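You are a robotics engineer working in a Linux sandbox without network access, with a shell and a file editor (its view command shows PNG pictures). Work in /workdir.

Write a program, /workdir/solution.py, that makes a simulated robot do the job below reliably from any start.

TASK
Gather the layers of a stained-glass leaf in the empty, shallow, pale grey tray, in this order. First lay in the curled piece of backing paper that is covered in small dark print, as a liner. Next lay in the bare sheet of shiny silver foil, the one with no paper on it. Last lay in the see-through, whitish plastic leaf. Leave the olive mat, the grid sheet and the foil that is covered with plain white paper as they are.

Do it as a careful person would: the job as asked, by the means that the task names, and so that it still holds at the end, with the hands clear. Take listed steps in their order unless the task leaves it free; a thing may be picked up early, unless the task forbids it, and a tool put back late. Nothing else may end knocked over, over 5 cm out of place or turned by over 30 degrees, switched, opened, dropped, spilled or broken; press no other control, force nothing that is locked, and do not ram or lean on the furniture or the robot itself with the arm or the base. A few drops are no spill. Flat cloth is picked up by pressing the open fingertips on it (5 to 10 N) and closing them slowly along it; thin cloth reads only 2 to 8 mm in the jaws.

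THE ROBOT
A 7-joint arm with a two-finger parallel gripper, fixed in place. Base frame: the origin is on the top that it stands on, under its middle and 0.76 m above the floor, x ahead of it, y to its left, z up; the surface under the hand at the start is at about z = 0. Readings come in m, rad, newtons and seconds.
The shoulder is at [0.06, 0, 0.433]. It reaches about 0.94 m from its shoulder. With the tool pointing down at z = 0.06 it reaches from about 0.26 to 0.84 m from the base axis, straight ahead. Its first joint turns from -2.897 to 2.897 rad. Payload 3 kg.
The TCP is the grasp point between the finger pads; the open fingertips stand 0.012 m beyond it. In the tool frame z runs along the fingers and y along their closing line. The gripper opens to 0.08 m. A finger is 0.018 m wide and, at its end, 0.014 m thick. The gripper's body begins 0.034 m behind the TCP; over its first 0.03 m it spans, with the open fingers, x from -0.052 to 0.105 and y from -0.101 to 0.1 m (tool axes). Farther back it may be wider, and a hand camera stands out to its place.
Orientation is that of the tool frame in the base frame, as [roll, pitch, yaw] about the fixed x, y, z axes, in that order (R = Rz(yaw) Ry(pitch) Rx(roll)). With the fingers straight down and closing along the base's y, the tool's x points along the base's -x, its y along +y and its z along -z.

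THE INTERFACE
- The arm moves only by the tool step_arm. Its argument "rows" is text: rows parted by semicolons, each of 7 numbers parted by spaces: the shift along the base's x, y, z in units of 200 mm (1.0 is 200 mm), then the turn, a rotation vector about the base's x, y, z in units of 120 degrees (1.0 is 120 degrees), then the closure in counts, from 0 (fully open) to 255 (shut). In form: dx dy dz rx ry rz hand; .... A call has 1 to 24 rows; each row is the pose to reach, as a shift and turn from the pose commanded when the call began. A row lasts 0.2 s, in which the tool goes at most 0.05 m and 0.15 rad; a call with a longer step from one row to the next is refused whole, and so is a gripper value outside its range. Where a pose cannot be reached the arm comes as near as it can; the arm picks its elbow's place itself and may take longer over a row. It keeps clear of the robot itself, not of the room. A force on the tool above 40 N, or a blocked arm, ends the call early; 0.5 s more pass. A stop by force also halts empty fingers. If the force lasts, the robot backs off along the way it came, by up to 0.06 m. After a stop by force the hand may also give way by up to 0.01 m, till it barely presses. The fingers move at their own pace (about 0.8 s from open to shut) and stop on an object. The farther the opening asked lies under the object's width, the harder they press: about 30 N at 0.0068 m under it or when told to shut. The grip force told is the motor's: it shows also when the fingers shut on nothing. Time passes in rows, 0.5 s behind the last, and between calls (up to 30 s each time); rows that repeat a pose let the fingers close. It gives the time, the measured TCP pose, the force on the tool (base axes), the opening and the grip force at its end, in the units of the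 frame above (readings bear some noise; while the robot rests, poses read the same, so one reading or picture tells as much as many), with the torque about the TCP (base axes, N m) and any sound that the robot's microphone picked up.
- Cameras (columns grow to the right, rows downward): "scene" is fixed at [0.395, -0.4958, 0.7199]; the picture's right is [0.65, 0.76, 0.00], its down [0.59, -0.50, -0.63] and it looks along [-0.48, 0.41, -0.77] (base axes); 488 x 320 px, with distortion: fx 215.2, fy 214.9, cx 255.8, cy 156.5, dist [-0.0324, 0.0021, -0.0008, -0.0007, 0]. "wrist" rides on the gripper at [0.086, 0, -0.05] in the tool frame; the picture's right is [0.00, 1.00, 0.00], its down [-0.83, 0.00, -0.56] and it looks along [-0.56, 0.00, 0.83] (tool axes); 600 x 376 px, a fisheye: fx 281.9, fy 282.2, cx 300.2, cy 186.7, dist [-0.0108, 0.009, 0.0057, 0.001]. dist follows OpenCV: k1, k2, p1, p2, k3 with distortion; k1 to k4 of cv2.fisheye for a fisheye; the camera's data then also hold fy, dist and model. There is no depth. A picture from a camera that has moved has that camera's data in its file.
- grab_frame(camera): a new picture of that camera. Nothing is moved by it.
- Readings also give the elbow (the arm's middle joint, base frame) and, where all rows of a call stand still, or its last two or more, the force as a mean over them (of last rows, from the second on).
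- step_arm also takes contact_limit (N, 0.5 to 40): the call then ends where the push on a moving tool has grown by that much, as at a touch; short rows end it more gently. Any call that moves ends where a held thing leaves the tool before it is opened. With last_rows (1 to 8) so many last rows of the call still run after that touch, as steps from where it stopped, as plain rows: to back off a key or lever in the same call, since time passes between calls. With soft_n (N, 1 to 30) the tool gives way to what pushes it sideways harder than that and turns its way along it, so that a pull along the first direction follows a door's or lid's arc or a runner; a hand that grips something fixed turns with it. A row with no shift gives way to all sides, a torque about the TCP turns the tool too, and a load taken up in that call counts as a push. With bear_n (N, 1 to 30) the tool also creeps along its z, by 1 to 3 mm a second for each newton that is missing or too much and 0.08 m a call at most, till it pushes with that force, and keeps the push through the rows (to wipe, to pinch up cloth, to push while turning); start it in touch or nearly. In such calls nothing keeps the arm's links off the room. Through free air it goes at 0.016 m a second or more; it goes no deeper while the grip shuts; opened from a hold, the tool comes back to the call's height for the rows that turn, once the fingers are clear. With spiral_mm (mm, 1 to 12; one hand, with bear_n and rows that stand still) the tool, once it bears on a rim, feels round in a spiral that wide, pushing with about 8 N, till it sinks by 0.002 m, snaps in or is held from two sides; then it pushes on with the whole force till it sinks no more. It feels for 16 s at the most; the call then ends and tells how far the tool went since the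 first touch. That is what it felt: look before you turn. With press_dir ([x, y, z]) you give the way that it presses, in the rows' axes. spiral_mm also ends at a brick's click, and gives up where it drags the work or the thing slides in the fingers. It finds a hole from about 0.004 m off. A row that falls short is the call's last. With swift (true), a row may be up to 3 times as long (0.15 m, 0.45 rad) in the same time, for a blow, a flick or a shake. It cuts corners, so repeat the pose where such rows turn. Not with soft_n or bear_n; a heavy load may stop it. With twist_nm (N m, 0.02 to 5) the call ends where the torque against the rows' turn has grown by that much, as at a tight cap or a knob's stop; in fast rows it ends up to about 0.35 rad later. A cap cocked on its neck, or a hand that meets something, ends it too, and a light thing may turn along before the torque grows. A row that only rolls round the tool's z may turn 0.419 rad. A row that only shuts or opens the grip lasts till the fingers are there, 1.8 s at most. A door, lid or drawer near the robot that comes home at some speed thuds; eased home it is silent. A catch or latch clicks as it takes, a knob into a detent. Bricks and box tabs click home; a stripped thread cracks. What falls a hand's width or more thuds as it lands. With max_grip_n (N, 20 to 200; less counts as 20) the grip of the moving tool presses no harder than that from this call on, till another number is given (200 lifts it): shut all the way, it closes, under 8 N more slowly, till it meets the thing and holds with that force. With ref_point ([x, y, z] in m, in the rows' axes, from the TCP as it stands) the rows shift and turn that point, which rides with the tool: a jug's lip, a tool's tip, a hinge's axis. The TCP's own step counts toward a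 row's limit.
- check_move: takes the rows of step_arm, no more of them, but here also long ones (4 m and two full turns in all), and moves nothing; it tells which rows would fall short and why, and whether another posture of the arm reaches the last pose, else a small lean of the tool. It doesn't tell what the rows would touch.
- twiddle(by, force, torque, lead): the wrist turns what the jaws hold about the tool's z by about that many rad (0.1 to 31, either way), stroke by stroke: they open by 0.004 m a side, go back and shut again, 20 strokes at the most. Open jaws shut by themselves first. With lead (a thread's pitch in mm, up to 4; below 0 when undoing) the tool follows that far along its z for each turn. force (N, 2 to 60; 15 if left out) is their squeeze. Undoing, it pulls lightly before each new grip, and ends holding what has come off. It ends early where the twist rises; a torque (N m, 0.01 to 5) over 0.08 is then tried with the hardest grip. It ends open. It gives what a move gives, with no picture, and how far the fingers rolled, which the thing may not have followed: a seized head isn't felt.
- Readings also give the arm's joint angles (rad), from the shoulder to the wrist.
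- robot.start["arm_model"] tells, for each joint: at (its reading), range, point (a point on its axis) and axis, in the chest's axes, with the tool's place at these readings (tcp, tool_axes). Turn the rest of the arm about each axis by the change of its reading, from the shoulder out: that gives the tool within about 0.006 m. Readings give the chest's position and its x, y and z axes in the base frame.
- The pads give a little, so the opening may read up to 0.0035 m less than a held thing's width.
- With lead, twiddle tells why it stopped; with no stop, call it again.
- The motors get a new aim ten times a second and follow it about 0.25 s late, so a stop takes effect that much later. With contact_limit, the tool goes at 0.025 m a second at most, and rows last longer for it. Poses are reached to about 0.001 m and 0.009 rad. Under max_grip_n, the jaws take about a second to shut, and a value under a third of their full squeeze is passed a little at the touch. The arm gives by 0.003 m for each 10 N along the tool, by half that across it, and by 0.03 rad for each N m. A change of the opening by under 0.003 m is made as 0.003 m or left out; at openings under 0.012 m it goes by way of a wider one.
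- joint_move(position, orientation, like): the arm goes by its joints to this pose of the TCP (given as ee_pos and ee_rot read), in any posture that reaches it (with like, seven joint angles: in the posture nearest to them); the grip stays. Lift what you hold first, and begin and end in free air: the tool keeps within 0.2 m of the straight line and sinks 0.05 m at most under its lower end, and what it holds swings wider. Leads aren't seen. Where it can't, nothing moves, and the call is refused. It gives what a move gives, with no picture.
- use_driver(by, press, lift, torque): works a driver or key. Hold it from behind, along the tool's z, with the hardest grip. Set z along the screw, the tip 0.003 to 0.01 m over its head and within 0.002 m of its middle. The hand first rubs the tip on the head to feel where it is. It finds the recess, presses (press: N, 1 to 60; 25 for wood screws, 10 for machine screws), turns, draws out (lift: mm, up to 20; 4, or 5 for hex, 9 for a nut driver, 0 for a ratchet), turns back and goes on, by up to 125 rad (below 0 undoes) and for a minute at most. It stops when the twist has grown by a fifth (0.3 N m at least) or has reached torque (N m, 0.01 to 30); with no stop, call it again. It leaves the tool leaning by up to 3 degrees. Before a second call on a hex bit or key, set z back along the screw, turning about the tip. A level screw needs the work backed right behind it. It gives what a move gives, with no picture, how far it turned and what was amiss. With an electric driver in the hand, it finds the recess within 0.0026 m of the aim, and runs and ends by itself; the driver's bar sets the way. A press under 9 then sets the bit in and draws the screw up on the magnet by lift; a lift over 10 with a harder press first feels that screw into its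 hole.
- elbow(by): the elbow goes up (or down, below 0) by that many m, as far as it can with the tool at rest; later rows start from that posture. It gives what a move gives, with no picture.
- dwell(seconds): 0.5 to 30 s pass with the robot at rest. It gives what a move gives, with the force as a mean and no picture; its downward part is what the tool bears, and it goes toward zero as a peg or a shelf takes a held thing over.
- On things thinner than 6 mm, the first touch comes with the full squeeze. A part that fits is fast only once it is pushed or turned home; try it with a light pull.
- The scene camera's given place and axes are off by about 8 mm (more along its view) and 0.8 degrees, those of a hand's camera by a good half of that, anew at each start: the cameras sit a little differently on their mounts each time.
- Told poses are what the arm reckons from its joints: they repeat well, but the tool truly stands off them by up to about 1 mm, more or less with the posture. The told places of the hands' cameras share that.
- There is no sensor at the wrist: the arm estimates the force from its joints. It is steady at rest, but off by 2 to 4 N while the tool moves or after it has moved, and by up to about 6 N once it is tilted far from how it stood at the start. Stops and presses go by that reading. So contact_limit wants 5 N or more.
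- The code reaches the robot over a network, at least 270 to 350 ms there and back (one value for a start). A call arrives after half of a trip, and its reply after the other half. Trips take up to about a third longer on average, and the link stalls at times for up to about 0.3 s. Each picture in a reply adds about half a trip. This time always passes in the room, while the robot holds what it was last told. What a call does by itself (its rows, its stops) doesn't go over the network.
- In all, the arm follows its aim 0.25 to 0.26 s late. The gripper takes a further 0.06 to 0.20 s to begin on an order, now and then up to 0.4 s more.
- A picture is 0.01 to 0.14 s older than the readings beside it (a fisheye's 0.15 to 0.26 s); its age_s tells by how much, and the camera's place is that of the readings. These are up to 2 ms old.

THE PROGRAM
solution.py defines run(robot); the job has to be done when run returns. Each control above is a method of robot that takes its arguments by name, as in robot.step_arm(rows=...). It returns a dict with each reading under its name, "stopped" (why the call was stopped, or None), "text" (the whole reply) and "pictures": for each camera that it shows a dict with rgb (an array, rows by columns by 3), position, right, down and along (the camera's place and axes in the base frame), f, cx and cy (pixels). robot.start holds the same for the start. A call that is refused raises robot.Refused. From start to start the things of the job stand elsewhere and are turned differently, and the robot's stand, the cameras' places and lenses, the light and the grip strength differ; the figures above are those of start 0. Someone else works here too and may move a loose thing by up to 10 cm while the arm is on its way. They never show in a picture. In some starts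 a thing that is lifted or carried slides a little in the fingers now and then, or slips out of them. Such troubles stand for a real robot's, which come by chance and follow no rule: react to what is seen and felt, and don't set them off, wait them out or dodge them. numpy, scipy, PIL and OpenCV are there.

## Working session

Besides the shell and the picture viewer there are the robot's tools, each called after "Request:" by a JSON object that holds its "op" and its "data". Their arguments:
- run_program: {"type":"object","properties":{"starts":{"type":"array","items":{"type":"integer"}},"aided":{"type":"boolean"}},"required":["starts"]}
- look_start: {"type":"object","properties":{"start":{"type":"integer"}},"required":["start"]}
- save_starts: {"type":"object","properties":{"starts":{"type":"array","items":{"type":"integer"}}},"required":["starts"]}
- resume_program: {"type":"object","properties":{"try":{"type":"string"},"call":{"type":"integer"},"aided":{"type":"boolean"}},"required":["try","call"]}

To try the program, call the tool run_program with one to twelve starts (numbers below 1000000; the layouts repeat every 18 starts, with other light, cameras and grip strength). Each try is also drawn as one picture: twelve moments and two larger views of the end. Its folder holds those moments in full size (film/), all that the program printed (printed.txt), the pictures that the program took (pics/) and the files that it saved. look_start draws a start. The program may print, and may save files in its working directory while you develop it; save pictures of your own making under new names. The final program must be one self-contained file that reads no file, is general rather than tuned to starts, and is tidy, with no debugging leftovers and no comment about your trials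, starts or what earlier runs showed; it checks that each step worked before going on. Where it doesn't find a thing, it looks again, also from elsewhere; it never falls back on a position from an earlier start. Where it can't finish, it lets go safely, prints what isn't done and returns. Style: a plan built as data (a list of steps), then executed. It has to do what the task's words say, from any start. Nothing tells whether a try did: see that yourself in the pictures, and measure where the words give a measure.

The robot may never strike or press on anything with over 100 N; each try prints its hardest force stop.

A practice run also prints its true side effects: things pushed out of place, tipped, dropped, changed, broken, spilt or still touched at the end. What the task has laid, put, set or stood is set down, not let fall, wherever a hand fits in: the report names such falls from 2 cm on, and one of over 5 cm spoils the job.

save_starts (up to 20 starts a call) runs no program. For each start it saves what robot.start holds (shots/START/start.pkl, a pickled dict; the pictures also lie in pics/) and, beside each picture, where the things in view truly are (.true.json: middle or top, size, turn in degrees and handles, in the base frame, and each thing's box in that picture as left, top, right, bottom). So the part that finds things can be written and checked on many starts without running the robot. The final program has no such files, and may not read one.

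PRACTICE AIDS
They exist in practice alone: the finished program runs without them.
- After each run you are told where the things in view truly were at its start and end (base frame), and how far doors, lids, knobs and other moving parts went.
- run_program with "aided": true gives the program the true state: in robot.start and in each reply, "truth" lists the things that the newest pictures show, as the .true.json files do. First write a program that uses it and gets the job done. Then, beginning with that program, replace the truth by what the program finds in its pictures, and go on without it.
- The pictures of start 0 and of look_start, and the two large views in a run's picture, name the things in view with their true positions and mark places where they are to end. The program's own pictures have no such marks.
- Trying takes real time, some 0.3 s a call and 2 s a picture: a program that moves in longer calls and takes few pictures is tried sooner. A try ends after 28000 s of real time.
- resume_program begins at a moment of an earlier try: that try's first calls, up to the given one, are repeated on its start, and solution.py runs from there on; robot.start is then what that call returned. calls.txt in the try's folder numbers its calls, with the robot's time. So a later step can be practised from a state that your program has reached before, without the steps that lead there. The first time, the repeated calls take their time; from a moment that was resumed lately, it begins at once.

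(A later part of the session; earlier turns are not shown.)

Request:
{"op": "run_program", "data": {"starts": [345,346,347,348,349,350,351,352,353], "aided": false}}

```text
start 345: the program ran to its end; ended at 225 s after 127 calls; force stops 0; side effects: none; picture: runs/074_start345/film.png
truly, at the start (base frame, m): printed backing paper middle [0.298, 0.165, 0.004], its own corners [[0.289, 0.118, 0.01], [0.357, 0.119, 0.001], [0.356, 0.213, 0.0], [0.287, 0.212, 0.01]], 77% lying open; marker tray middle [0.207, 0.527, 0.011], turned -175.0 degrees; flat foil piece middle [0.58, 0.1, 0.0], its own corners [[0.514, 0.045, 0.0], [0.653, 0.055, 0.0], [0.646, 0.155, 0.0], [0.507, 0.145, 0.0]], 100% lying open; uncolored acetate leaf middle [0.135, 0.402, 0.0], its own corners [[0.101, 0.393, 0.0], [0.145, 0.367, 0.0], [0.164, 0.41, 0.0], [0.127, 0.436, 0.0]], 100% lying open; bone folder middle [0.263, 0.39, 0.003], turned 8.0 degrees; marker middle [0.384, 0.274, 0.008], turned 5.0 degrees; fine tip cap middle [0.397, 0.35, 0.008], turned 28.0 degrees; marker middle [0.413, 0.308, 0.008], turned 176.0 degrees; brush tip cap middle [0.377, 0.229, 0.008], turned -23.0 degrees; brush tip cap middle [0.41, 0.263, 0.008], turned 176.0 degrees; fine tip cap middle [0.419, 0.385, 0.007], turned 176.0 degrees; marker middle [0.449, 0.31, 0.007], turned 9.0 degrees; fine tip cap middle [0.437, 0.386, 0.007], turned 9.0 degrees; alcohol spray bottle trigger middle [0.469, 0.59, 0.18], turned to -0.0 degrees (shut 0.0, open 20.0); grid paper sheet middle [0.198, 0.2, 0.0], its own corners [[-0.018, 0.06, 0.0], [0.414, 0.06, 0.0], [0.414, 0.34, 0.0], [-0.018, 0.34, 0.0]], 100% lying open; brush tip cap middle [0.457, 0.265, 0.007], turned 9.0 degrees
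truly, at the end (base frame, m): printed backing paper middle [0.206, 0.51, 0.007], its own corners [[0.258, 0.491, 0.005], [0.239, 0.579, 0.004], [0.147, 0.559, 0.004], [0.165, 0.493, 0.004]], 78% lying open; marker tray middle [0.208, 0.526, 0.011], turned -175.0 degrees; flat foil piece middle [0.208, 0.548, 0.007], its own corners [[0.146, 0.49, 0.014], [0.283, 0.507, 0.008], [0.27, 0.607, 0.006], [0.133, 0.589, 0.012]], 100% lying open; uncolored acetate leaf middle [0.215, 0.55, 0.01], its own corners [[0.184, 0.537, 0.01], [0.23, 0.518, 0.012], [0.241, 0.562, 0.005], [0.202, 0.582, 0.011]], 100% lying open; bone folder middle [0.263, 0.39, 0.003], turned 8.0 degrees; pen pot middle [0.05, 0.585, 0.049], turned 0.0 degrees; lid middle [0.39, 0.59, 0.066], turned 0.0 degrees; bead jar middle [0.39, 0.59, 0.034], turned 0.0 degrees; alcohol spray bottle trigger middle [0.469, 0.59, 0.18], turned to -0.0 degrees (shut 0.0, open 20.0); glue bottle middle [-0.05, 0.6, 0.088], turned 0.0 degrees; fine tip cap middle [0.419, 0.385, 0.007], turned 176.0 degrees; fine tip cap middle [0.397, 0.35, 0.008], turned 86.0 degrees; fine tip cap middle [0.437, 0.386, 0.007], turned 9.0 degrees; alcohol spray bottle middle [0.5, 0.59, 0.112], turned 0.0 degrees; marker middle [0.413, 0.308, 0.008], turned 176.0 degrees; marker middle [0.384, 0.274, 0.008], turned 105.0 degrees
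truly, parts that move: alcohol spray bottle trigger turns from 0 (shut) to 20 (open) degrees: -0 at the start, -0 to -0 on the way, -0 at the end
The paper, the foil and the leaf lie in the tray.

start 346: the program ran to its end; ended at 261 s after 135 calls; force stops 0; side effects: none; picture: runs/074_start346/film.png
truly, at the start (base frame, m): printed backing paper middle [0.248, 0.165, 0.004], its own corners [[0.239, 0.118, 0.01], [0.307, 0.119, 0.001], [0.306, 0.213, 0.0], [0.237, 0.212, 0.01]], 77% lying open; marker tray middle [0.195, 0.565, 0.011], turned 175.0 degrees; flat foil piece middle [0.53, 0.1, 0.0], its own corners [[0.464, 0.045, 0.0], [0.603, 0.055, 0.0], [0.596, 0.155, 0.0], [0.457, 0.145, 0.0]], 100% lying open; uncolored acetate leaf middle [0.085, 0.402, 0.0], its own corners [[0.051, 0.393, 0.0], [0.095, 0.367, 0.0], [0.114, 0.41, 0.0], [0.077, 0.436, 0.0]], 100% lying open; brush tip cap middle [0.407, 0.265, 0.007], turned 9.0 degrees; marker middle [0.425, 0.261, 0.007], turned -176.0 degrees; brush tip cap middle [0.428, 0.216, 0.007], turned -176.0 degrees; brush tip cap middle [0.36, 0.263, 0.008], turned 176.0 degrees; marker middle [0.399, 0.31, 0.007], turned 9.0 degrees; fine tip cap middle [0.42, 0.338, 0.007], turned -176.0 degrees; marker middle [0.363, 0.308, 0.008], turned 176.0 degrees; marker middle [0.334, 0.274, 0.008], turned 5.0 degrees; brush tip cap middle [0.327, 0.229, 0.008], turned -23.0 degrees; fine tip cap middle [0.347, 0.35, 0.008], turned 28.0 degrees; card with a powdered leaf middle [0.535, 0.275, 0.0], its own corners [[0.585, 0.199, 0.0], [0.59, 0.347, 0.0], [0.485, 0.351, 0.0], [0.48, 0.203, 0.0]], 100% lying open; fine tip cap middle [0.387, 0.386, 0.007], turned 9.0 degrees
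truly, at the end (base frame, m): printed backing paper middle [0.185, 0.55, 0.007], its own corners [[0.227, 0.516, 0.004], [0.238, 0.604, 0.004], [0.145, 0.615, 0.004], [0.141, 0.546, 0.005]], 78% lying open; marker tray middle [0.195, 0.565, 0.011], turned 175.0 degrees; flat foil piece middle [0.186, 0.588, 0.008], its own corners [[0.109, 0.553, 0.014], [0.245, 0.527, 0.016], [0.264, 0.625, 0.008], [0.128, 0.65, 0.008]], 100% lying open; uncolored acetate leaf middle [0.191, 0.589, 0.009], its own corners [[0.158, 0.581, 0.005], [0.199, 0.554, 0.01], [0.218, 0.595, 0.006], [0.184, 0.623, 0.008]], 100% lying open; lid middle [0.34, 0.59, 0.066], turned 0.0 degrees; bead jar middle [0.34, 0.59, 0.034], turned 0.0 degrees; alcohol spray bottle trigger middle [0.419, 0.59, 0.18], turned to -0.0 degrees (shut 0.0, open 20.0); bone folder middle [0.213, 0.39, 0.003], turned 8.0 degrees; pen pot middle [0.0, 0.585, 0.049], turned 0.0 degrees; alcohol spray bottle middle [0.45, 0.59, 0.112], turned 0.0 degrees; fine tip cap middle [0.369, 0.385, 0.007], turned 176.0 degrees; fine tip cap middle [0.346, 0.35, 0.008], turned 94.0 degrees; fine tip cap middle [0.387, 0.386, 0.007], turned 9.0 degrees; glue bottle middle [-0.1, 0.6, 0.088], turned 0.0 degrees; marker middle [0.363, 0.308, 0.008], turned 176.0 degrees; marker middle [0.335, 0.274, 0.008], turned 131.0 degrees
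truly, parts that move: alcohol spray bottle trigger turns from 0 (shut) to 20 (open) degrees: -0 at the start, -0 to -0 on the way, -0 at the end; heat tool switch turns from -12 (shut) to 12 (open) degrees: -12 at the start, -12 to -12 on the way, -12 at the end
The paper, the foil and the leaf lie in the tray.

start 347: the program ran to its end; ended at 227 s after 121 calls; force stops 0; side effects: none; picture: runs/074_start347/film.png
truly, at the start (base frame, m): printed backing paper middle [0.298, 0.165, 0.004], its own corners [[0.289, 0.118, 0.01], [0.357, 0.119, 0.001], [0.356, 0.213, 0.0], [0.287, 0.212, 0.01]], 77% lying open; marker tray middle [0.219, 0.528, 0.011], turned 170.0 degrees; flat foil piece middle [0.58, 0.1, 0.0], its own corners [[0.514, 0.045, 0.0], [0.653, 0.055, 0.0], [0.646, 0.155, 0.0], [0.507, 0.145, 0.0]], 100% lying open; uncolored acetate leaf middle [0.135, 0.402, 0.0], its own corners [[0.101, 0.393, 0.0], [0.145, 0.367, 0.0], [0.164, 0.41, 0.0], [0.127, 0.436, 0.0]], 100% lying open; eraser middle [-0.12, 0.285, 0.006], turned 15.0 degrees; pencil middle [-0.07, 0.4, 0.004], turned 80.0 degrees; embossing folder cover middle [-0.3, 0.422, 0.049], turned to -0.0 degrees (shut 0.0, open 99.0); cream card middle [-0.105, 0.14, 0.0], its own corners [[-0.05, 0.068, 0.0], [-0.055, 0.216, 0.0], [-0.16, 0.212, 0.0], [-0.155, 0.064, 0.0]], 100% lying open; press bed middle [-0.3, 0.425, 0.04], slid to 0.0 (shut 0.0, open 0.23); glue bottle middle [-0.05, 0.6, 0.088], turned 0.0 degrees; glue stick middle [-0.12, 0.61, 0.049], turned 0.0 degrees; brown kraft card middle [-0.235, 0.135, 0.0], its own corners [[-0.186, 0.058, 0.0], [-0.179, 0.206, 0.0], [-0.284, 0.212, 0.0], [-0.291, 0.064, 0.0]], 100% lying open; pen pot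 middle [0.05, 0.585, 0.049], turned 0.0 degrees; crinkled foil piece middle [0.186, 0.184, 0.002], its own corners [[0.131, 0.123, 0.0], [0.243, 0.15, 0.004], [0.239, 0.244, 0.004], [0.115, 0.216, 0.001]], 100% lying open; white backing paper middle [0.191, 0.195, 0.003], its own corners [[0.13, 0.134, 0.001], [0.221, 0.18, 0.018], [0.257, 0.255, 0.007], [0.11, 0.222, 0.001]], 95% lying open; grid paper sheet middle [0.198, 0.2, 0.0], its own corners [[-0.018, 0.06, 0.0], [0.414, 0.06, 0.0], [0.414, 0.34, 0.0], [-0.018, 0.34, 0.0]], 100% lying open
truly, at the end (base frame, m): printed backing paper middle [0.212, 0.519, 0.007], its own corners [[0.256, 0.485, 0.005], [0.263, 0.575, 0.004], [0.169, 0.582, 0.004], [0.168, 0.513, 0.004]], 77% lying open; marker tray middle [0.219, 0.528, 0.011], turned 170.0 degrees; flat foil piece middle [0.218, 0.555, 0.01], its own corners [[0.141, 0.52, 0.013], [0.273, 0.496, 0.023], [0.295, 0.59, 0.018], [0.161, 0.616, 0.021]], 100% lying open; uncolored acetate leaf middle [0.217, 0.552, 0.011], its own corners [[0.183, 0.546, 0.006], [0.223, 0.516, 0.013], [0.24, 0.556, 0.005], [0.213, 0.586, 0.007]], 100% lying open; lid middle [0.39, 0.59, 0.066], turned 0.0 degrees; bone folder middle [0.263, 0.39, 0.003], turned 8.0 degrees; pen pot middle [0.05, 0.585, 0.049], turned 0.0 degrees; bead jar middle [0.39, 0.59, 0.034], turned 0.0 degrees; alcohol spray bottle trigger middle [0.469, 0.59, 0.18], turned to -0.0 degrees (shut 0.0, open 20.0); fine tip cap middle [0.419, 0.385, 0.007], turned 176.0 degrees; fine tip cap middle [0.397, 0.35, 0.008], turned -159.0 degrees; fine tip cap middle [0.437, 0.386, 0.007], turned 9.0 degrees; glue bottle middle [-0.05, 0.6, 0.088], turned 0.0 degrees; alcohol spray bottle middle [0.5, 0.59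, 0.112], turned 0.0 degrees; marker middle [0.413, 0.308, 0.008], turned 176.0 degrees; marker middle [0.384, 0.274, 0.008], turned -136.0 degrees
truly, parts that move: embossing folder cover turns from 0 (shut) to 99 (open) degrees: -0 at the start, -0 to -0 on the way, -0 at the end; press bed slides from 0 (shut) to 230 (open) mm: 0 at the start, 0 to 0 on the way, 0 at the end; alcohol spray bottle trigger turns from 0 (shut) to 20 (open) degrees: -0 at the start, -0 to -0 on the way, -0 at the end
The paper, the foil and the leaf lie in the tray.

start 348: the program ran to its end; ended at 228 s after 126 calls; force stops 0; side effects: none; picture: runs/074_start348/film.png
truly, at the start (base frame, m): printed backing paper middle [0.298, 0.165, 0.004], its own corners [[0.289, 0.118, 0.01], [0.357, 0.119, 0.001], [0.356, 0.213, 0.0], [0.287, 0.212, 0.01]], 77% lying open; marker tray middle [0.232, 0.519, 0.011], turned 9.0 degrees; flat foil piece middle [0.58, 0.1, 0.0], its own corners [[0.514, 0.045, 0.0], [0.653, 0.055, 0.0], [0.646, 0.155, 0.0], [0.507, 0.145, 0.0]], 100% lying open; uncolored acetate leaf middle [0.135, 0.402, 0.0], its own corners [[0.101, 0.393, 0.0], [0.145, 0.367, 0.0], [0.164, 0.41, 0.0], [0.127, 0.436, 0.0]], 100% lying open; bone folder middle [0.263, 0.39, 0.003], turned 8.0 degrees; lid middle [0.39, 0.59, 0.066], turned 0.0 degrees; fine tip cap middle [0.397, 0.35, 0.008], turned 28.0 degrees; fine tip cap middle [0.419, 0.385, 0.007], turned 176.0 degrees; fine tip cap middle [0.437, 0.386, 0.007], turned 9.0 degrees; bead jar middle [0.39, 0.59, 0.034], turned 0.0 degrees; marker middle [0.413, 0.308, 0.008], turned 176.0 degrees; marker middle [0.384, 0.274, 0.008], turned 5.0 degrees; marker middle [0.449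, 0.31, 0.007], turned 9.0 degrees; brush tip cap middle [0.41, 0.263, 0.008], turned 176.0 degrees; fine tip cap middle [0.47, 0.338, 0.007], turned -176.0 degrees; brush tip cap middle [0.377, 0.229, 0.008], turned -23.0 degrees
truly, at the end (base frame, m): printed backing paper middle [0.233, 0.507, 0.007], its own corners [[0.285, 0.485, 0.005], [0.269, 0.574, 0.004], [0.176, 0.558, 0.004], [0.192, 0.49, 0.004]], 78% lying open; marker tray middle [0.234, 0.522, 0.011], turned 9.0 degrees; flat foil piece middle [0.227, 0.545, 0.007], its own corners [[0.164, 0.487, 0.009], [0.301, 0.503, 0.007], [0.289, 0.602, 0.005], [0.152, 0.586, 0.01]], 100% lying open; uncolored acetate leaf middle [0.23, 0.543, 0.012], its own corners [[0.202, 0.527, 0.007], [0.244, 0.512, 0.017], [0.253, 0.555, 0.006], [0.216, 0.574, 0.011]], 100% lying open; bone folder middle [0.263, 0.39, 0.003], turned 8.0 degrees; lid middle [0.39, 0.59, 0.066], turned 0.0 degrees; bead jar middle [0.39, 0.59, 0.034], turned 0.0 degrees; pen pot middle [0.05, 0.585, 0.049], turned 0.0 degrees; alcohol spray bottle trigger middle [0.469, 0.59, 0.18], turned to -0.0 degrees (shut 0.0, open 20.0); fine tip cap middle [0.419, 0.385, 0.007], turned 176.0 degrees; fine tip cap middle [0.397, 0.35, 0.008], turned 85.0 degrees; fine tip cap middle [0.437, 0.386, 0.007], turned 9.0 degrees; alcohol spray bottle middle [0.5, 0.59, 0.112], turned 0.0 degrees; marker middle [0.413, 0.308, 0.008], turned 176.0 degrees; marker middle [0.384, 0.274, 0.008], turned 100.0 degrees; glue bottle middle [-0.05, 0.6, 0.088], turned 0.0 degrees
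truly, parts that move: alcohol spray bottle trigger turns from 0 (shut) to 20 (open) degrees: -0 at the start, -0 to -0 on the way, -0 at the end; heat tool switch turns from -12 (shut) to 12 (open) degrees: -12 at the start, -12 to -12 on the way, -12 at the end
The paper, the foil and the leaf lie in the tray.

start 349: the program ran to its end; ended at 196 s after 112 calls; force stops 0; side effects: none; picture: runs/074_start349/film.png
truly, at the start (base frame, m): printed backing paper middle [0.298, 0.165, 0.004], its own corners [[0.289, 0.118, 0.01], [0.357, 0.119, 0.001], [0.356, 0.213, 0.0], [0.287, 0.212, 0.01]], 77% lying open; marker tray middle [0.205, 0.537, 0.011], turned 1.0 degrees; flat foil piece middle [0.58, 0.1, 0.0], its own corners [[0.514, 0.045, 0.0], [0.653, 0.055, 0.0], [0.646, 0.155, 0.0], [0.507, 0.145, 0.0]], 100% lying open; uncolored acetate leaf middle [0.135, 0.402, 0.0], its own corners [[0.101, 0.393, 0.0], [0.145, 0.367, 0.0], [0.164, 0.41, 0.0], [0.127, 0.436, 0.0]], 100% lying open; bone folder middle [0.263, 0.39, 0.003], turned 8.0 degrees; lid middle [0.39, 0.59, 0.066], turned 0.0 degrees; pen pot middle [0.05, 0.585, 0.049], turned 0.0 degrees; alcohol spray bottle trigger middle [0.469, 0.59, 0.18], turned to -0.0 degrees (shut 0.0, open 20.0); bead jar middle [0.39, 0.59, 0.034], turned 0.0 degrees; fine tip cap middle [0.397, 0.35, 0.008], turned 28.0 degrees; fine tip cap middle [0.419, 0.385, 0.007], turned 176.0 degrees; fine tip cap middle [0.437, 0.386, 0.007], turned 9.0 degrees; marker middle [0.413, 0.308, 0.008], turned 176.0 degrees; marker middle [0.384, 0.274, 0.008], turned 5.0 degrees; glue bottle middle [-0.05, 0.6, 0.088], turned 0.0 degrees; grid paper sheet middle [0.198, 0.2, 0.0], its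 own corners [[-0.018, 0.06, 0.0], [0.414, 0.06, 0.0], [0.414, 0.34, 0.0], [-0.018, 0.34, 0.0]], 100% lying open
truly, at the end (base frame, m): printed backing paper middle [0.194, 0.523, 0.007], its own corners [[0.243, 0.498, 0.005], [0.234, 0.587, 0.004], [0.141, 0.578, 0.004], [0.152, 0.509, 0.004]], 77% lying open; marker tray middle [0.205, 0.537, 0.011], turned 1.0 degrees; flat foil piece middle [0.207, 0.559, 0.008], its own corners [[0.138, 0.51, 0.013], [0.276, 0.509, 0.009], [0.277, 0.608, 0.011], [0.139, 0.61, 0.013]], 100% lying open; uncolored acetate leaf middle [0.215, 0.559, 0.01], its own corners [[0.183, 0.548, 0.011], [0.226, 0.525, 0.011], [0.242, 0.569, 0.005], [0.205, 0.592, 0.012]], 100% lying open; pen pot middle [0.05, 0.585, 0.049], turned 0.0 degrees; lid middle [0.39, 0.59, 0.066], turned 0.0 degrees; bone folder middle [0.263, 0.39, 0.003], turned 8.0 degrees; bead jar middle [0.39, 0.59, 0.034], turned 0.0 degrees; alcohol spray bottle trigger middle [0.469, 0.59, 0.18], turned to -0.0 degrees (shut 0.0, open 20.0); glue bottle middle [-0.05, 0.6, 0.088], turned 0.0 degrees; fine tip cap middle [0.419, 0.385, 0.007], turned 176.0 degrees; fine tip cap middle [0.397, 0.35, 0.008], turned 85.0 degrees; fine tip cap middle [0.437, 0.386, 0.007], turned 9.0 degrees; alcohol spray bottle middle [0.5, 0.59, 0.112], turned 0.0 degrees; marker middle [0.413, 0.308, 0.008], turned 176.0 degrees; marker middle [0.384, 0.274, 0.008], turned 99.0 degrees
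truly, parts that move: alcohol spray bottle trigger turns from 0 (shut) to 20 (open) degrees: -0 at the start, -0 to -0 on the way, -0 at the end
The paper, the foil and the leaf lie in the tray.

start 350: the program ran to its end; ended at 223 s after 127 calls; force stops 0; side effects: none; picture: runs/074_start350/film.png
truly, at the start (base frame, m): printed backing paper middle [0.298, 0.165, 0.004], its own corners [[0.289, 0.118, 0.01], [0.357, 0.119, 0.001], [0.356, 0.213, 0.0], [0.287, 0.212, 0.01]], 77% lying open; marker tray middle [0.204, 0.536, 0.011], turned 96.0 degrees; flat foil piece middle [0.58, 0.1, 0.0], its own corners [[0.514, 0.045, 0.0], [0.653, 0.055, 0.0], [0.646, 0.155, 0.0], [0.507, 0.145, 0.0]], 100% lying open; uncolored acetate leaf middle [0.135, 0.402, 0.0], its own corners [[0.101, 0.393, 0.0], [0.145, 0.367, 0.0], [0.164, 0.41, 0.0], [0.127, 0.436, 0.0]], 100% lying open; brush tip cap middle [0.377, 0.229, 0.008], turned -23.0 degrees; brush tip cap middle [0.41, 0.263, 0.008], turned 176.0 degrees; marker middle [0.384, 0.274, 0.008], turned 5.0 degrees; marker middle [0.413, 0.308, 0.008], turned 176.0 degrees; brush tip cap middle [0.457, 0.265, 0.007], turned 9.0 degrees; marker middle [0.449, 0.31, 0.007], turned 9.0 degrees; marker middle [0.475, 0.261, 0.007], turned -176.0 degrees; fine tip cap middle [0.397, 0.35, 0.008], turned 28.0 degrees; brush tip cap middle [0.478, 0.216, 0.007], turned -176.0 degrees; fine tip cap middle [0.47, 0.338, 0.007], turned -176.0 degrees; fine tip cap middle [0.419, 0.385, 0.007], turned 176.0 degrees; fine tip cap middle [0.437, 0.386, 0.007], turned 9.0 degrees
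truly, at the end (base frame, m): printed backing paper middle [0.201, 0.521, 0.007], its own corners [[0.254, 0.5, 0.004], [0.233, 0.59, 0.004], [0.142, 0.569, 0.004], [0.161, 0.502, 0.004]], 78% lying open; marker tray middle [0.205, 0.535, 0.011], turned 97.0 degrees; flat foil piece middle [0.206, 0.557, 0.008], its own corners [[0.145, 0.498, 0.017], [0.281, 0.519, 0.015], [0.267, 0.617, 0.008], [0.13, 0.596, 0.011]], 100% lying open; uncolored acetate leaf middle [0.218, 0.559, 0.01], its own corners [[0.188, 0.543, 0.007], [0.235, 0.528, 0.013], [0.242, 0.573, 0.006], [0.202, 0.59, 0.011]], 100% lying open; pen pot middle [0.05, 0.585, 0.049], turned 0.0 degrees; lid middle [0.39, 0.59, 0.066], turned 0.0 degrees; bone folder middle [0.263, 0.39, 0.003], turned 8.0 degrees; bead jar middle [0.39, 0.59, 0.034], turned 0.0 degrees; alcohol spray bottle trigger middle [0.469, 0.59, 0.18], turned to -0.0 degrees (shut 0.0, open 20.0); glue bottle middle [-0.05, 0.6, 0.088], turned 0.0 degrees; fine tip cap middle [0.419, 0.385, 0.007], turned 176.0 degrees; fine tip cap middle [0.397, 0.35, 0.008], turned 163.0 degrees; fine tip cap middle [0.437, 0.386, 0.007], turned 9.0 degrees; alcohol spray bottle middle [0.5, 0.59, 0.112], turned 0.0 degrees; marker middle [0.413, 0.308, 0.008], turned 176.0 degrees; marker middle [0.384, 0.274, 0.008], turned -140.0 degrees
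truly, parts that move: alcohol spray bottle trigger turns from 0 (shut) to 20 (open) degrees: -0 at the start, -0 to -0 on the way, -0 at the end
The paper, the foil and the leaf lie in the tray.

start 351: the program ran to its end; ended at 208 s after 112 calls; force stops 0; side effects: none; picture: runs/074_start351/film.png
truly, at the start (base frame, m): printed backing paper middle [0.298, 0.165, 0.004], its own corners [[0.289, 0.118, 0.01], [0.357, 0.119, 0.001], [0.356, 0.213, 0.0], [0.287, 0.212, 0.01]], 77% lying open; marker tray middle [0.237, 0.525, 0.011], turned 166.0 degrees; flat foil piece middle [0.58, 0.1, 0.0], its own corners [[0.514, 0.045, 0.0], [0.653, 0.055, 0.0], [0.646, 0.155, 0.0], [0.507, 0.145, 0.0]], 100% lying open; uncolored acetate leaf middle [0.135, 0.402, 0.0], its own corners [[0.101, 0.393, 0.0], [0.145, 0.367, 0.0], [0.164, 0.41, 0.0], [0.127, 0.436, 0.0]], 100% lying open; pen pot middle [0.05, 0.585, 0.049], turned 0.0 degrees; glue bottle middle [-0.05, 0.6, 0.088], turned 0.0 degrees; bone folder middle [0.263, 0.39, 0.003], turned 8.0 degrees; pencil middle [-0.07, 0.4, 0.004], turned 80.0 degrees; lid middle [0.39, 0.59, 0.066], turned 0.0 degrees; glue stick middle [-0.12, 0.61, 0.049], turned 0.0 degrees; alcohol spray bottle trigger middle [0.469, 0.59, 0.18], turned to -0.0 degrees (shut 0.0, open 20.0); bead jar middle [0.39, 0.59, 0.034], turned 0.0 degrees; white backing paper middle [0.191, 0.195, 0.003], its own corners [[0.13, 0.134, 0.001], [0.221, 0.18, 0.018], [0.257, 0.255, 0.007], [0.11, 0.222, 0.001]], 95% lying open; grid paper sheet middle [0.198, 0.2, 0.0], its own corners [[-0.018, 0.06, 0.0], [0.414, 0.06, 0.0], [0.414, 0.34, 0.0], [-0.018, 0.34, 0.0]], 100% lying open; fine tip cap middle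 [0.397, 0.35, 0.008], turned 28.0 degrees; crinkled foil piece middle [0.186, 0.184, 0.002], its own corners [[0.131, 0.123, 0.0], [0.243, 0.15, 0.004], [0.239, 0.244, 0.004], [0.115, 0.216, 0.001]], 100% lying open
truly, at the end (base frame, m): printed backing paper middle [0.226, 0.512, 0.006], its own corners [[0.271, 0.48, 0.005], [0.279, 0.567, 0.004], [0.185, 0.576, 0.004], [0.182, 0.508, 0.004]], 78% lying open; marker tray middle [0.237, 0.525, 0.011], turned 166.0 degrees; flat foil piece middle [0.243, 0.55, 0.01], its own corners [[0.171, 0.507, 0.018], [0.287, 0.515, 0.005], [0.316, 0.591, 0.015], [0.181, 0.606, 0.014]], 100% lying open; uncolored acetate leaf middle [0.241, 0.549, 0.009], its own corners [[0.208, 0.547, 0.007], [0.243, 0.513, 0.012], [0.27, 0.551, 0.006], [0.241, 0.584, 0.008]], 100% lying open; lid middle [0.39, 0.59, 0.066], turned 0.0 degrees; bone folder middle [0.263, 0.39, 0.003], turned 8.0 degrees; bead jar middle [0.39, 0.59, 0.034], turned 0.0 degrees; pen pot middle [0.05, 0.585, 0.049], turned 0.0 degrees; alcohol spray bottle trigger middle [0.469, 0.59, 0.18], turned to -0.0 degrees (shut 0.0, open 20.0); fine tip cap middle [0.419, 0.385, 0.007], turned 176.0 degrees; fine tip cap middle [0.397, 0.35, 0.008], turned -167.0 degrees; fine tip cap middle [0.437, 0.386, 0.007], turned 9.0 degrees; alcohol spray bottle middle [0.5, 0.59, 0.112], turned 0.0 degrees; marker middle [0.413, 0.308, 0.008], turned 176.0 degrees; marker middle [0.384, 0.274, 0.008], turned -128.0 degrees; glue bottle middle [-0.05, 0.6, 0.088], turned 0.0 degrees
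truly, parts that move: alcohol spray bottle trigger turns from 0 (shut) to 20 (open) degrees: -0 at the start, -0 to -0 on the way, -0 at the end
The paper, the foil and the leaf lie in the tray.

start 352: the program ran to its end; ended at 218 s after 126 calls; force stops 0; side effects: none; picture: runs/074_start352/film.png
truly, at the start (base frame, m): printed backing paper middle [0.298, 0.165, 0.004], its own corners [[0.289, 0.118, 0.01], [0.357, 0.119, 0.001], [0.356, 0.213, 0.0], [0.287, 0.212, 0.01]], 77% lying open; marker tray middle [0.243, 0.528, 0.011], turned -88.0 degrees; flat foil piece middle [0.58, 0.1, 0.0], its own corners [[0.514, 0.045, 0.0], [0.653, 0.055, 0.0], [0.646, 0.155, 0.0], [0.507, 0.145, 0.0]], 100% lying open; uncolored acetate leaf middle [0.135, 0.402, 0.0], its own corners [[0.101, 0.393, 0.0], [0.145, 0.367, 0.0], [0.164, 0.41, 0.0], [0.127, 0.436, 0.0]], 100% lying open; pen pot middle [0.05, 0.585, 0.049], turned 0.0 degrees; bone folder middle [0.263, 0.39, 0.003], turned 8.0 degrees; glue bottle middle [-0.05, 0.6, 0.088], turned 0.0 degrees; lid middle [0.39, 0.59, 0.066], turned 0.0 degrees; pencil middle [-0.07, 0.4, 0.004], turned 80.0 degrees; alcohol spray bottle trigger middle [0.469, 0.59, 0.18], turned to -0.0 degrees (shut 0.0, open 20.0); bead jar middle [0.39, 0.59, 0.034], turned 0.0 degrees; glue stick middle [-0.12, 0.61, 0.049], turned 0.0 degrees; grid paper sheet middle [0.198, 0.2, 0.0], its own corners [[-0.018, 0.06, 0.0], [0.414, 0.06, 0.0], [0.414, 0.34, 0.0], [-0.018, 0.34, 0.0]], 100% lying open; white backing paper middle [0.191, 0.195, 0.003], its own corners [[0.13, 0.134, 0.001], [0.221, 0.18, 0.018], [0.257, 0.255, 0.007], [0.11, 0.222, 0.001]], 95% lying open; fine tip cap middle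 [0.397, 0.35, 0.008], turned 28.0 degrees; crinkled foil piece middle [0.186, 0.184, 0.002], its own corners [[0.131, 0.123, 0.0], [0.243, 0.15, 0.004], [0.239, 0.244, 0.004], [0.115, 0.216, 0.001]], 100% lying open
truly, at the end (base frame, m): printed backing paper middle [0.23, 0.512, 0.007], its own corners [[0.278, 0.482, 0.004], [0.274, 0.573, 0.004], [0.18, 0.57, 0.004], [0.187, 0.501, 0.004]], 78% lying open; marker tray middle [0.243, 0.528, 0.011], turned -88.0 degrees; flat foil piece middle [0.237, 0.549, 0.007], its own corners [[0.165, 0.502, 0.011], [0.303, 0.495, 0.01], [0.309, 0.595, 0.006], [0.17, 0.602, 0.012]], 100% lying open; uncolored acetate leaf middle [0.247, 0.55, 0.01], its own corners [[0.215, 0.539, 0.006], [0.259, 0.517, 0.012], [0.273, 0.56, 0.006], [0.237, 0.583, 0.008]], 100% lying open; lid middle [0.39, 0.59, 0.066], turned 0.0 degrees; bone folder middle [0.263, 0.39, 0.003], turned 8.0 degrees; bead jar middle [0.39, 0.59, 0.034], turned 0.0 degrees; alcohol spray bottle trigger middle [0.469, 0.59, 0.18], turned to -0.0 degrees (shut 0.0, open 20.0); pen pot middle [0.05, 0.585, 0.049], turned 0.0 degrees; fine tip cap middle [0.419, 0.385, 0.007], turned 176.0 degrees; fine tip cap middle [0.397, 0.35, 0.008], turned 86.0 degrees; fine tip cap middle [0.437, 0.386, 0.007], turned 9.0 degrees; alcohol spray bottle middle [0.5, 0.59, 0.112], turned 0.0 degrees; marker middle [0.413, 0.308, 0.008], turned 176.0 degrees; marker middle [0.384, 0.274, 0.008], turned 104.0 degrees; glue bottle middle [-0.05, 0.6, 0.088], turned 0.0 degrees
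truly, parts that move: alcohol spray bottle trigger turns from 0 (shut) to 20 (open) degrees: -0 at the start, -0 to -0 on the way, -0 at the end
The paper, the foil and the leaf lie in the tray.

start 353: the program ran to its end; ended at 227 s after 130 calls; force stops 0; side effects: none; picture: runs/074_start353/film.png
truly, at the start (base frame, m): printed backing paper middle [0.298, 0.165, 0.004], its own corners [[0.289, 0.118, 0.01], [0.357, 0.119, 0.001], [0.356, 0.213, 0.0], [0.287, 0.212, 0.01]], 77% lying open; marker tray middle [0.225, 0.525, 0.011], turned 102.0 degrees; flat foil piece middle [0.58, 0.1, 0.0], its own corners [[0.514, 0.045, 0.0], [0.653, 0.055, 0.0], [0.646, 0.155, 0.0], [0.507, 0.145, 0.0]], 100% lying open; uncolored acetate leaf middle [0.135, 0.402, 0.0], its own corners [[0.101, 0.393, 0.0], [0.145, 0.367, 0.0], [0.164, 0.41, 0.0], [0.127, 0.436, 0.0]], 100% lying open; glue bottle middle [-0.05, 0.6, 0.088], turned 0.0 degrees; glue stick middle [-0.12, 0.61, 0.049], turned 0.0 degrees; pencil middle [-0.07, 0.4, 0.004], turned 80.0 degrees; pen pot middle [0.05, 0.585, 0.049], turned 0.0 degrees; embossing folder cover middle [-0.3, 0.422, 0.049], turned to -0.0 degrees (shut 0.0, open 99.0); eraser middle [-0.12, 0.285, 0.006], turned 15.0 degrees; press bed middle [-0.3, 0.425, 0.04], slid to 0.0 (shut 0.0, open 0.23); tape dispenser middle [-0.27, 0.595, 0.036], turned 0.0 degrees; embossing press middle [-0.415, 0.425, 0.059], turned 0.0 degrees; bone folder middle [0.263, 0.39, 0.003], turned 8.0 degrees; cream card middle [-0.105, 0.14, 0.0], its own corners [[-0.05, 0.068, 0.0], [-0.055, 0.216, 0.0], [-0.16, 0.212, 0.0], [-0.155, 0.064, 0.0]], 100% lying open; press crank middle [-0.415, 0.299, 0.103],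 turned to 0.0 degrees (shut 0.0, open 360.0)
truly, at the end (base frame, m): printed backing paper middle [0.222, 0.51, 0.007], its own corners [[0.275, 0.493, 0.004], [0.253, 0.58, 0.004], [0.162, 0.557, 0.004], [0.182, 0.491, 0.004]], 78% lying open; marker tray middle [0.225, 0.525, 0.011], turned 102.0 degrees; flat foil piece middle [0.218, 0.548, 0.007], its own corners [[0.16, 0.488, 0.018], [0.293, 0.509, 0.008], [0.278, 0.608, 0.006], [0.142, 0.586, 0.009]], 100% lying open; uncolored acetate leaf middle [0.219, 0.549, 0.013], its own corners [[0.191, 0.531, 0.008], [0.238, 0.52, 0.02], [0.239, 0.562, 0.006], [0.202, 0.578, 0.012]], 100% lying open; lid middle [0.39, 0.59, 0.066], turned 0.0 degrees; bone folder middle [0.263, 0.39, 0.003], turned 8.0 degrees; pen pot middle [0.05, 0.585, 0.049], turned 0.0 degrees; bead jar middle [0.39, 0.59, 0.034], turned 0.0 degrees; alcohol spray bottle trigger middle [0.469, 0.59, 0.18], turned to -0.0 degrees (shut 0.0, open 20.0); fine tip cap middle [0.419, 0.385, 0.007], turned 176.0 degrees; fine tip cap middle [0.397, 0.35, 0.008], turned 158.0 degrees; fine tip cap middle [0.437, 0.386, 0.007], turned 9.0 degrees; alcohol spray bottle middle [0.5, 0.59, 0.112], turned 0.0 degrees; glue bottle middle [-0.05, 0.6, 0.088], turned 0.0 degrees; marker middle [0.413, 0.308, 0.008], turned 176.0 degrees; marker middle [0.384, 0.274, 0.008], turned -172.0 degrees
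truly, parts that move: embossing folder cover turns from 0 (shut) to 99 (open) degrees: -0 at the start, -0 to -0 on the way, -0 at the end; press bed slides from 0 (shut) to 230 (open) mm: 0 at the start, 0 to 0 on the way, 0 at the end; press crank turns from 0 (shut) to 360 (open) degrees: 0 at the start, 0 to 0 on the way, 0 at the end; alcohol spray bottle trigger turns from 0 (shut) to 20 (open) degrees: -0 at the start, -0 to -0 on the way, -0 at the end
The paper, the foil and the leaf lie in the tray.
```

View /workdir/runs/074_start351/film.png

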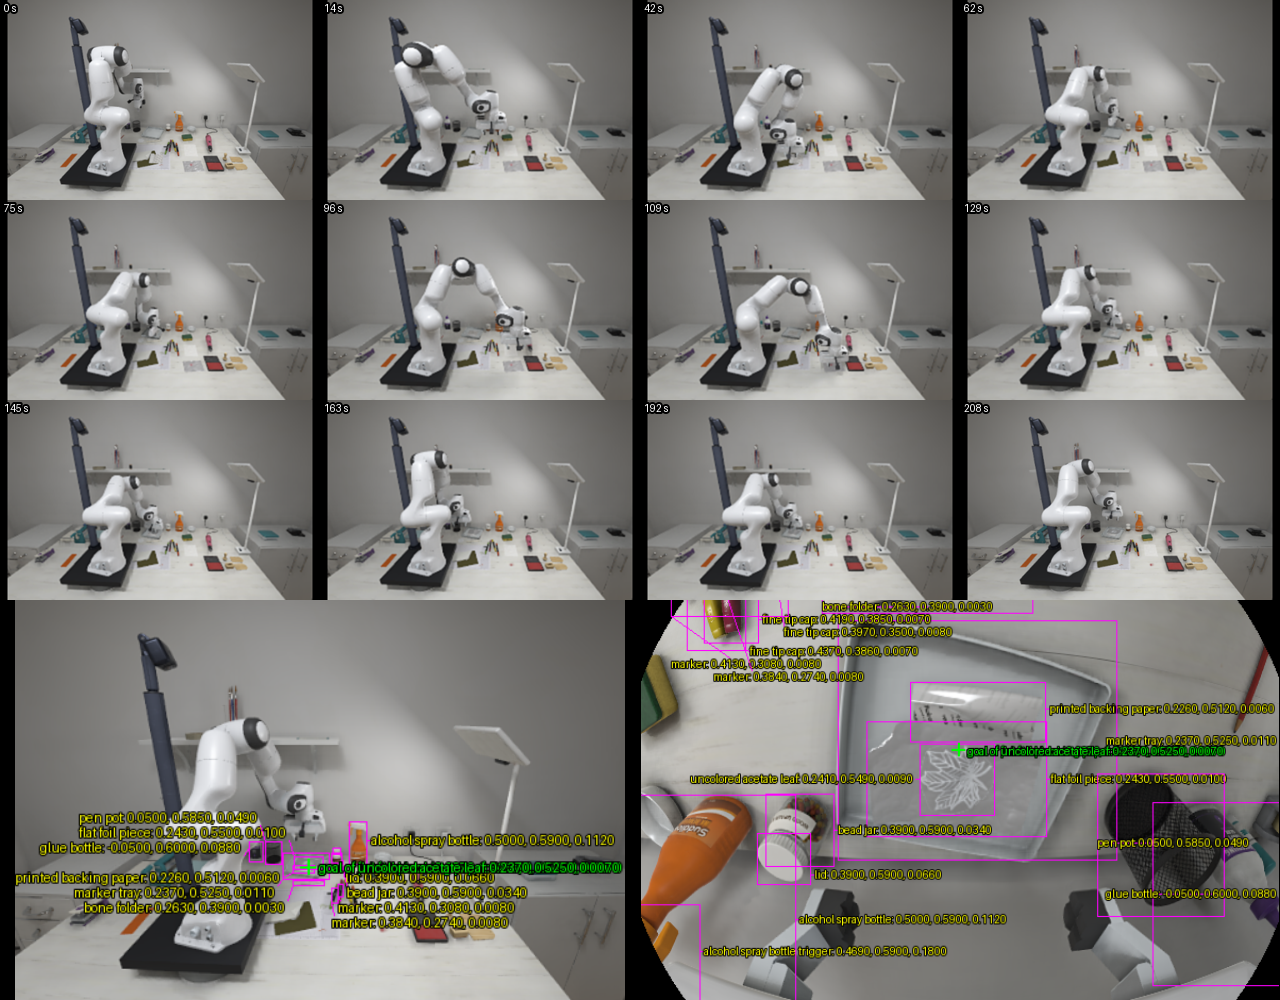

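```bash
cd /workdir && ls runs/074_start351 runs/074_start351/film | head -40; for s in 345 346 347 348 349 350 351 352 353; do echo "== $s"; cat runs/074_start$s/printed.txt; ls runs/074_start$s/pics | tail -2; done; cat dev/mont.py
```

```text
runs/074_start351:
calls.txt
film
film.png
pics
printed.txt
solution.py

runs/074_start351/film:
00_0s.png
01_14s.png
02_42s.png
03_62s.png
04_75s.png
05_96s.png
06_109s.png
07_129s.png
08_145s.png
09_163s.png
10_192s.png
11_208s.png
== 345
The paper, the foil and the leaf lie in the tray.
154_wrist.json
154_wrist.png
== 346
The paper, the foil and the leaf lie in the tray.
162_wrist.json
162_wrist.png
== 347
The paper, the foil and the leaf lie in the tray.
147_wrist.json
147_wrist.png
== 348
The paper, the foil and the leaf lie in the tray.
153_wrist.json
153_wrist.png
== 349
The paper, the foil and the leaf lie in the tray.
135_wrist.json
135_wrist.png
== 350
The paper, the foil and the leaf lie in the tray.
153_wrist.json
153_wrist.png
== 351
The paper, the foil and the leaf lie in the tray.
137_wrist.json
137_wrist.png
== 352
The paper, the foil and the leaf lie in the tray.
153_wrist.json
153_wrist.png
== 353
The paper, the foil and the leaf lie in the tray.
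157_wrist.json
157_wrist.png
import sys,cv2,numpy as np,glob
out=sys.argv[1]; cols=int(sys.argv[2]); sc=float(sys.argv[3]); fs=sys.argv[4:]
ims=[]
for f in fs:
    im=cv2.imread(f); 
    if im.shape[:2]!=(376,600): im=cv2.resize(im,(600,376),interpolation=cv2.INTER_CUBIC)
    im=cv2.resize(im,None,fx=sc,fy=sc,interpolation=cv2.INTER_CUBIC if sc>1 else cv2.INTER_AREA)
    cv2.putText(im,f.split('/')[-1][:-4],(5,15),0,0.5,(0,255,255),1); ims.append(im)
while len(ims)%cols: ims.append(np.zeros_like(ims[0]))
cv2.imwrite(out,np.vstack([np.hstack(ims[i:i+cols]) for i in range(0,len(ims),cols)]))
```

```bash
cd /workdir && fs=""; for s in 345 346 347 348 349 350 351 352 353; do f=$(ls runs/074_start$s/pics/*wrist.png | tail -1); cp $f /tmp/end_$s.png; fs="$fs /tmp/end_$s.png"; done; python3 dev/mont.py /tmp/ends.png 3 0.9 $fs; cmp solution.py runs/074_start351/solution.py && echo same; grep -n "open(\|import \|truth" solution.py
```

```text
same
7:import itertools
8:from collections import Counter, namedtuple
9:from contextlib import suppress
10:from dataclasses import dataclass
12:import cv2
13:import numpy as np
14:from scipy.optimize import least_squares
15:from scipy.spatial.transform import Rotation
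```

View /tmp/ends.png

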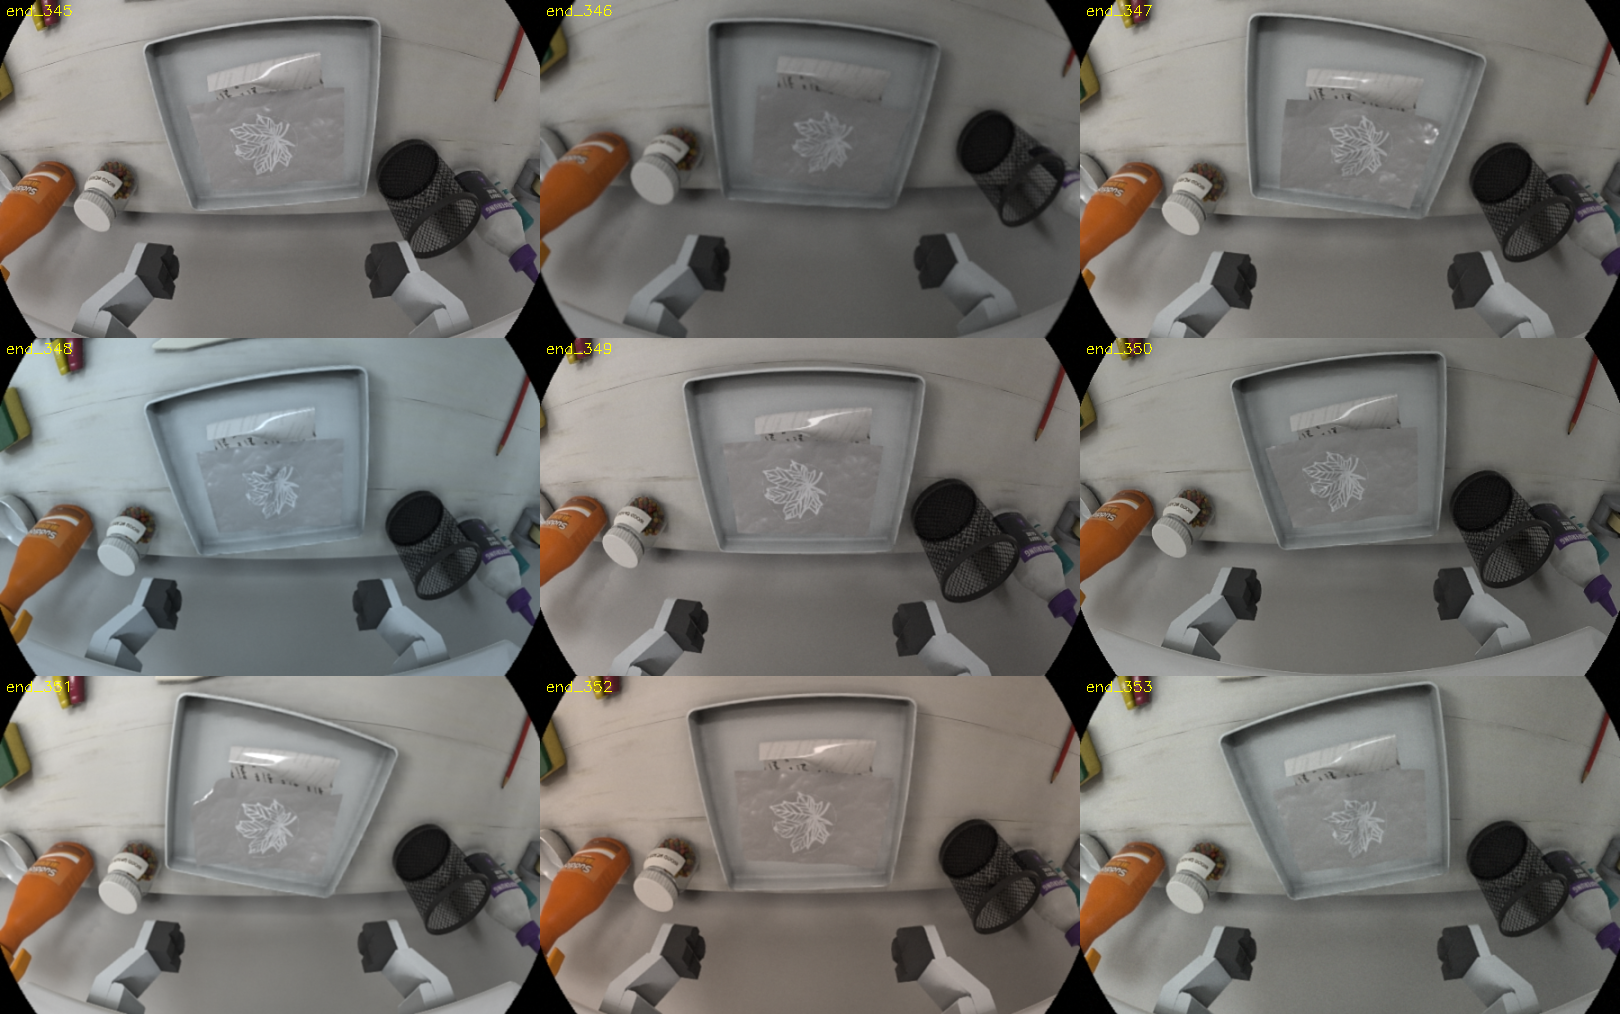

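```bash
cd /workdir && for d in runs/07[234]_start3*; do if cmp -s $d/solution.py solution.py; then echo "$d: $(tr '\n' '|' < $d/printed.txt)"; fi; done; cmp solution.py sol_072.py && python3 -c "import solution" && echo clean
```

```text
runs/072_start336: The paper, the foil and the leaf lie in the tray.|
runs/072_start337: The paper, the foil and the leaf lie in the tray.|
runs/072_start338: The paper, the foil and the leaf lie in the tray.|
runs/072_start339: The paper, the foil and the leaf lie in the tray.|
runs/072_start340: Could not bring the paper within reach: the place is out of reach|The paper, the foil and the leaf lie in the tray.|
runs/072_start341: The paper, the foil and the leaf lie in the tray.|
runs/072_start342: The paper, the foil and the leaf lie in the tray.|
runs/072_start343: The paper, the foil and the leaf lie in the tray.|
runs/072_start344: The paper, the foil and the leaf lie in the tray.|
runs/074_start345: The paper, the foil and the leaf lie in the tray.|
runs/074_start346: The paper, the foil and the leaf lie in the tray.|
runs/074_start347: The paper, the foil and the leaf lie in the tray.|
runs/074_start348: The paper, the foil and the leaf lie in the tray.|
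runs/074_start349: The paper, the foil and the leaf lie in the tray.|
runs/074_start350: The paper, the foil and the leaf lie in the tray.|
runs/074_start351: The paper, the foil and the leaf lie in the tray.|
runs/074_start352: The paper, the foil and the leaf lie in the tray.|
runs/074_start353: The paper, the foil and the leaf lie in the tray.|
clean
```

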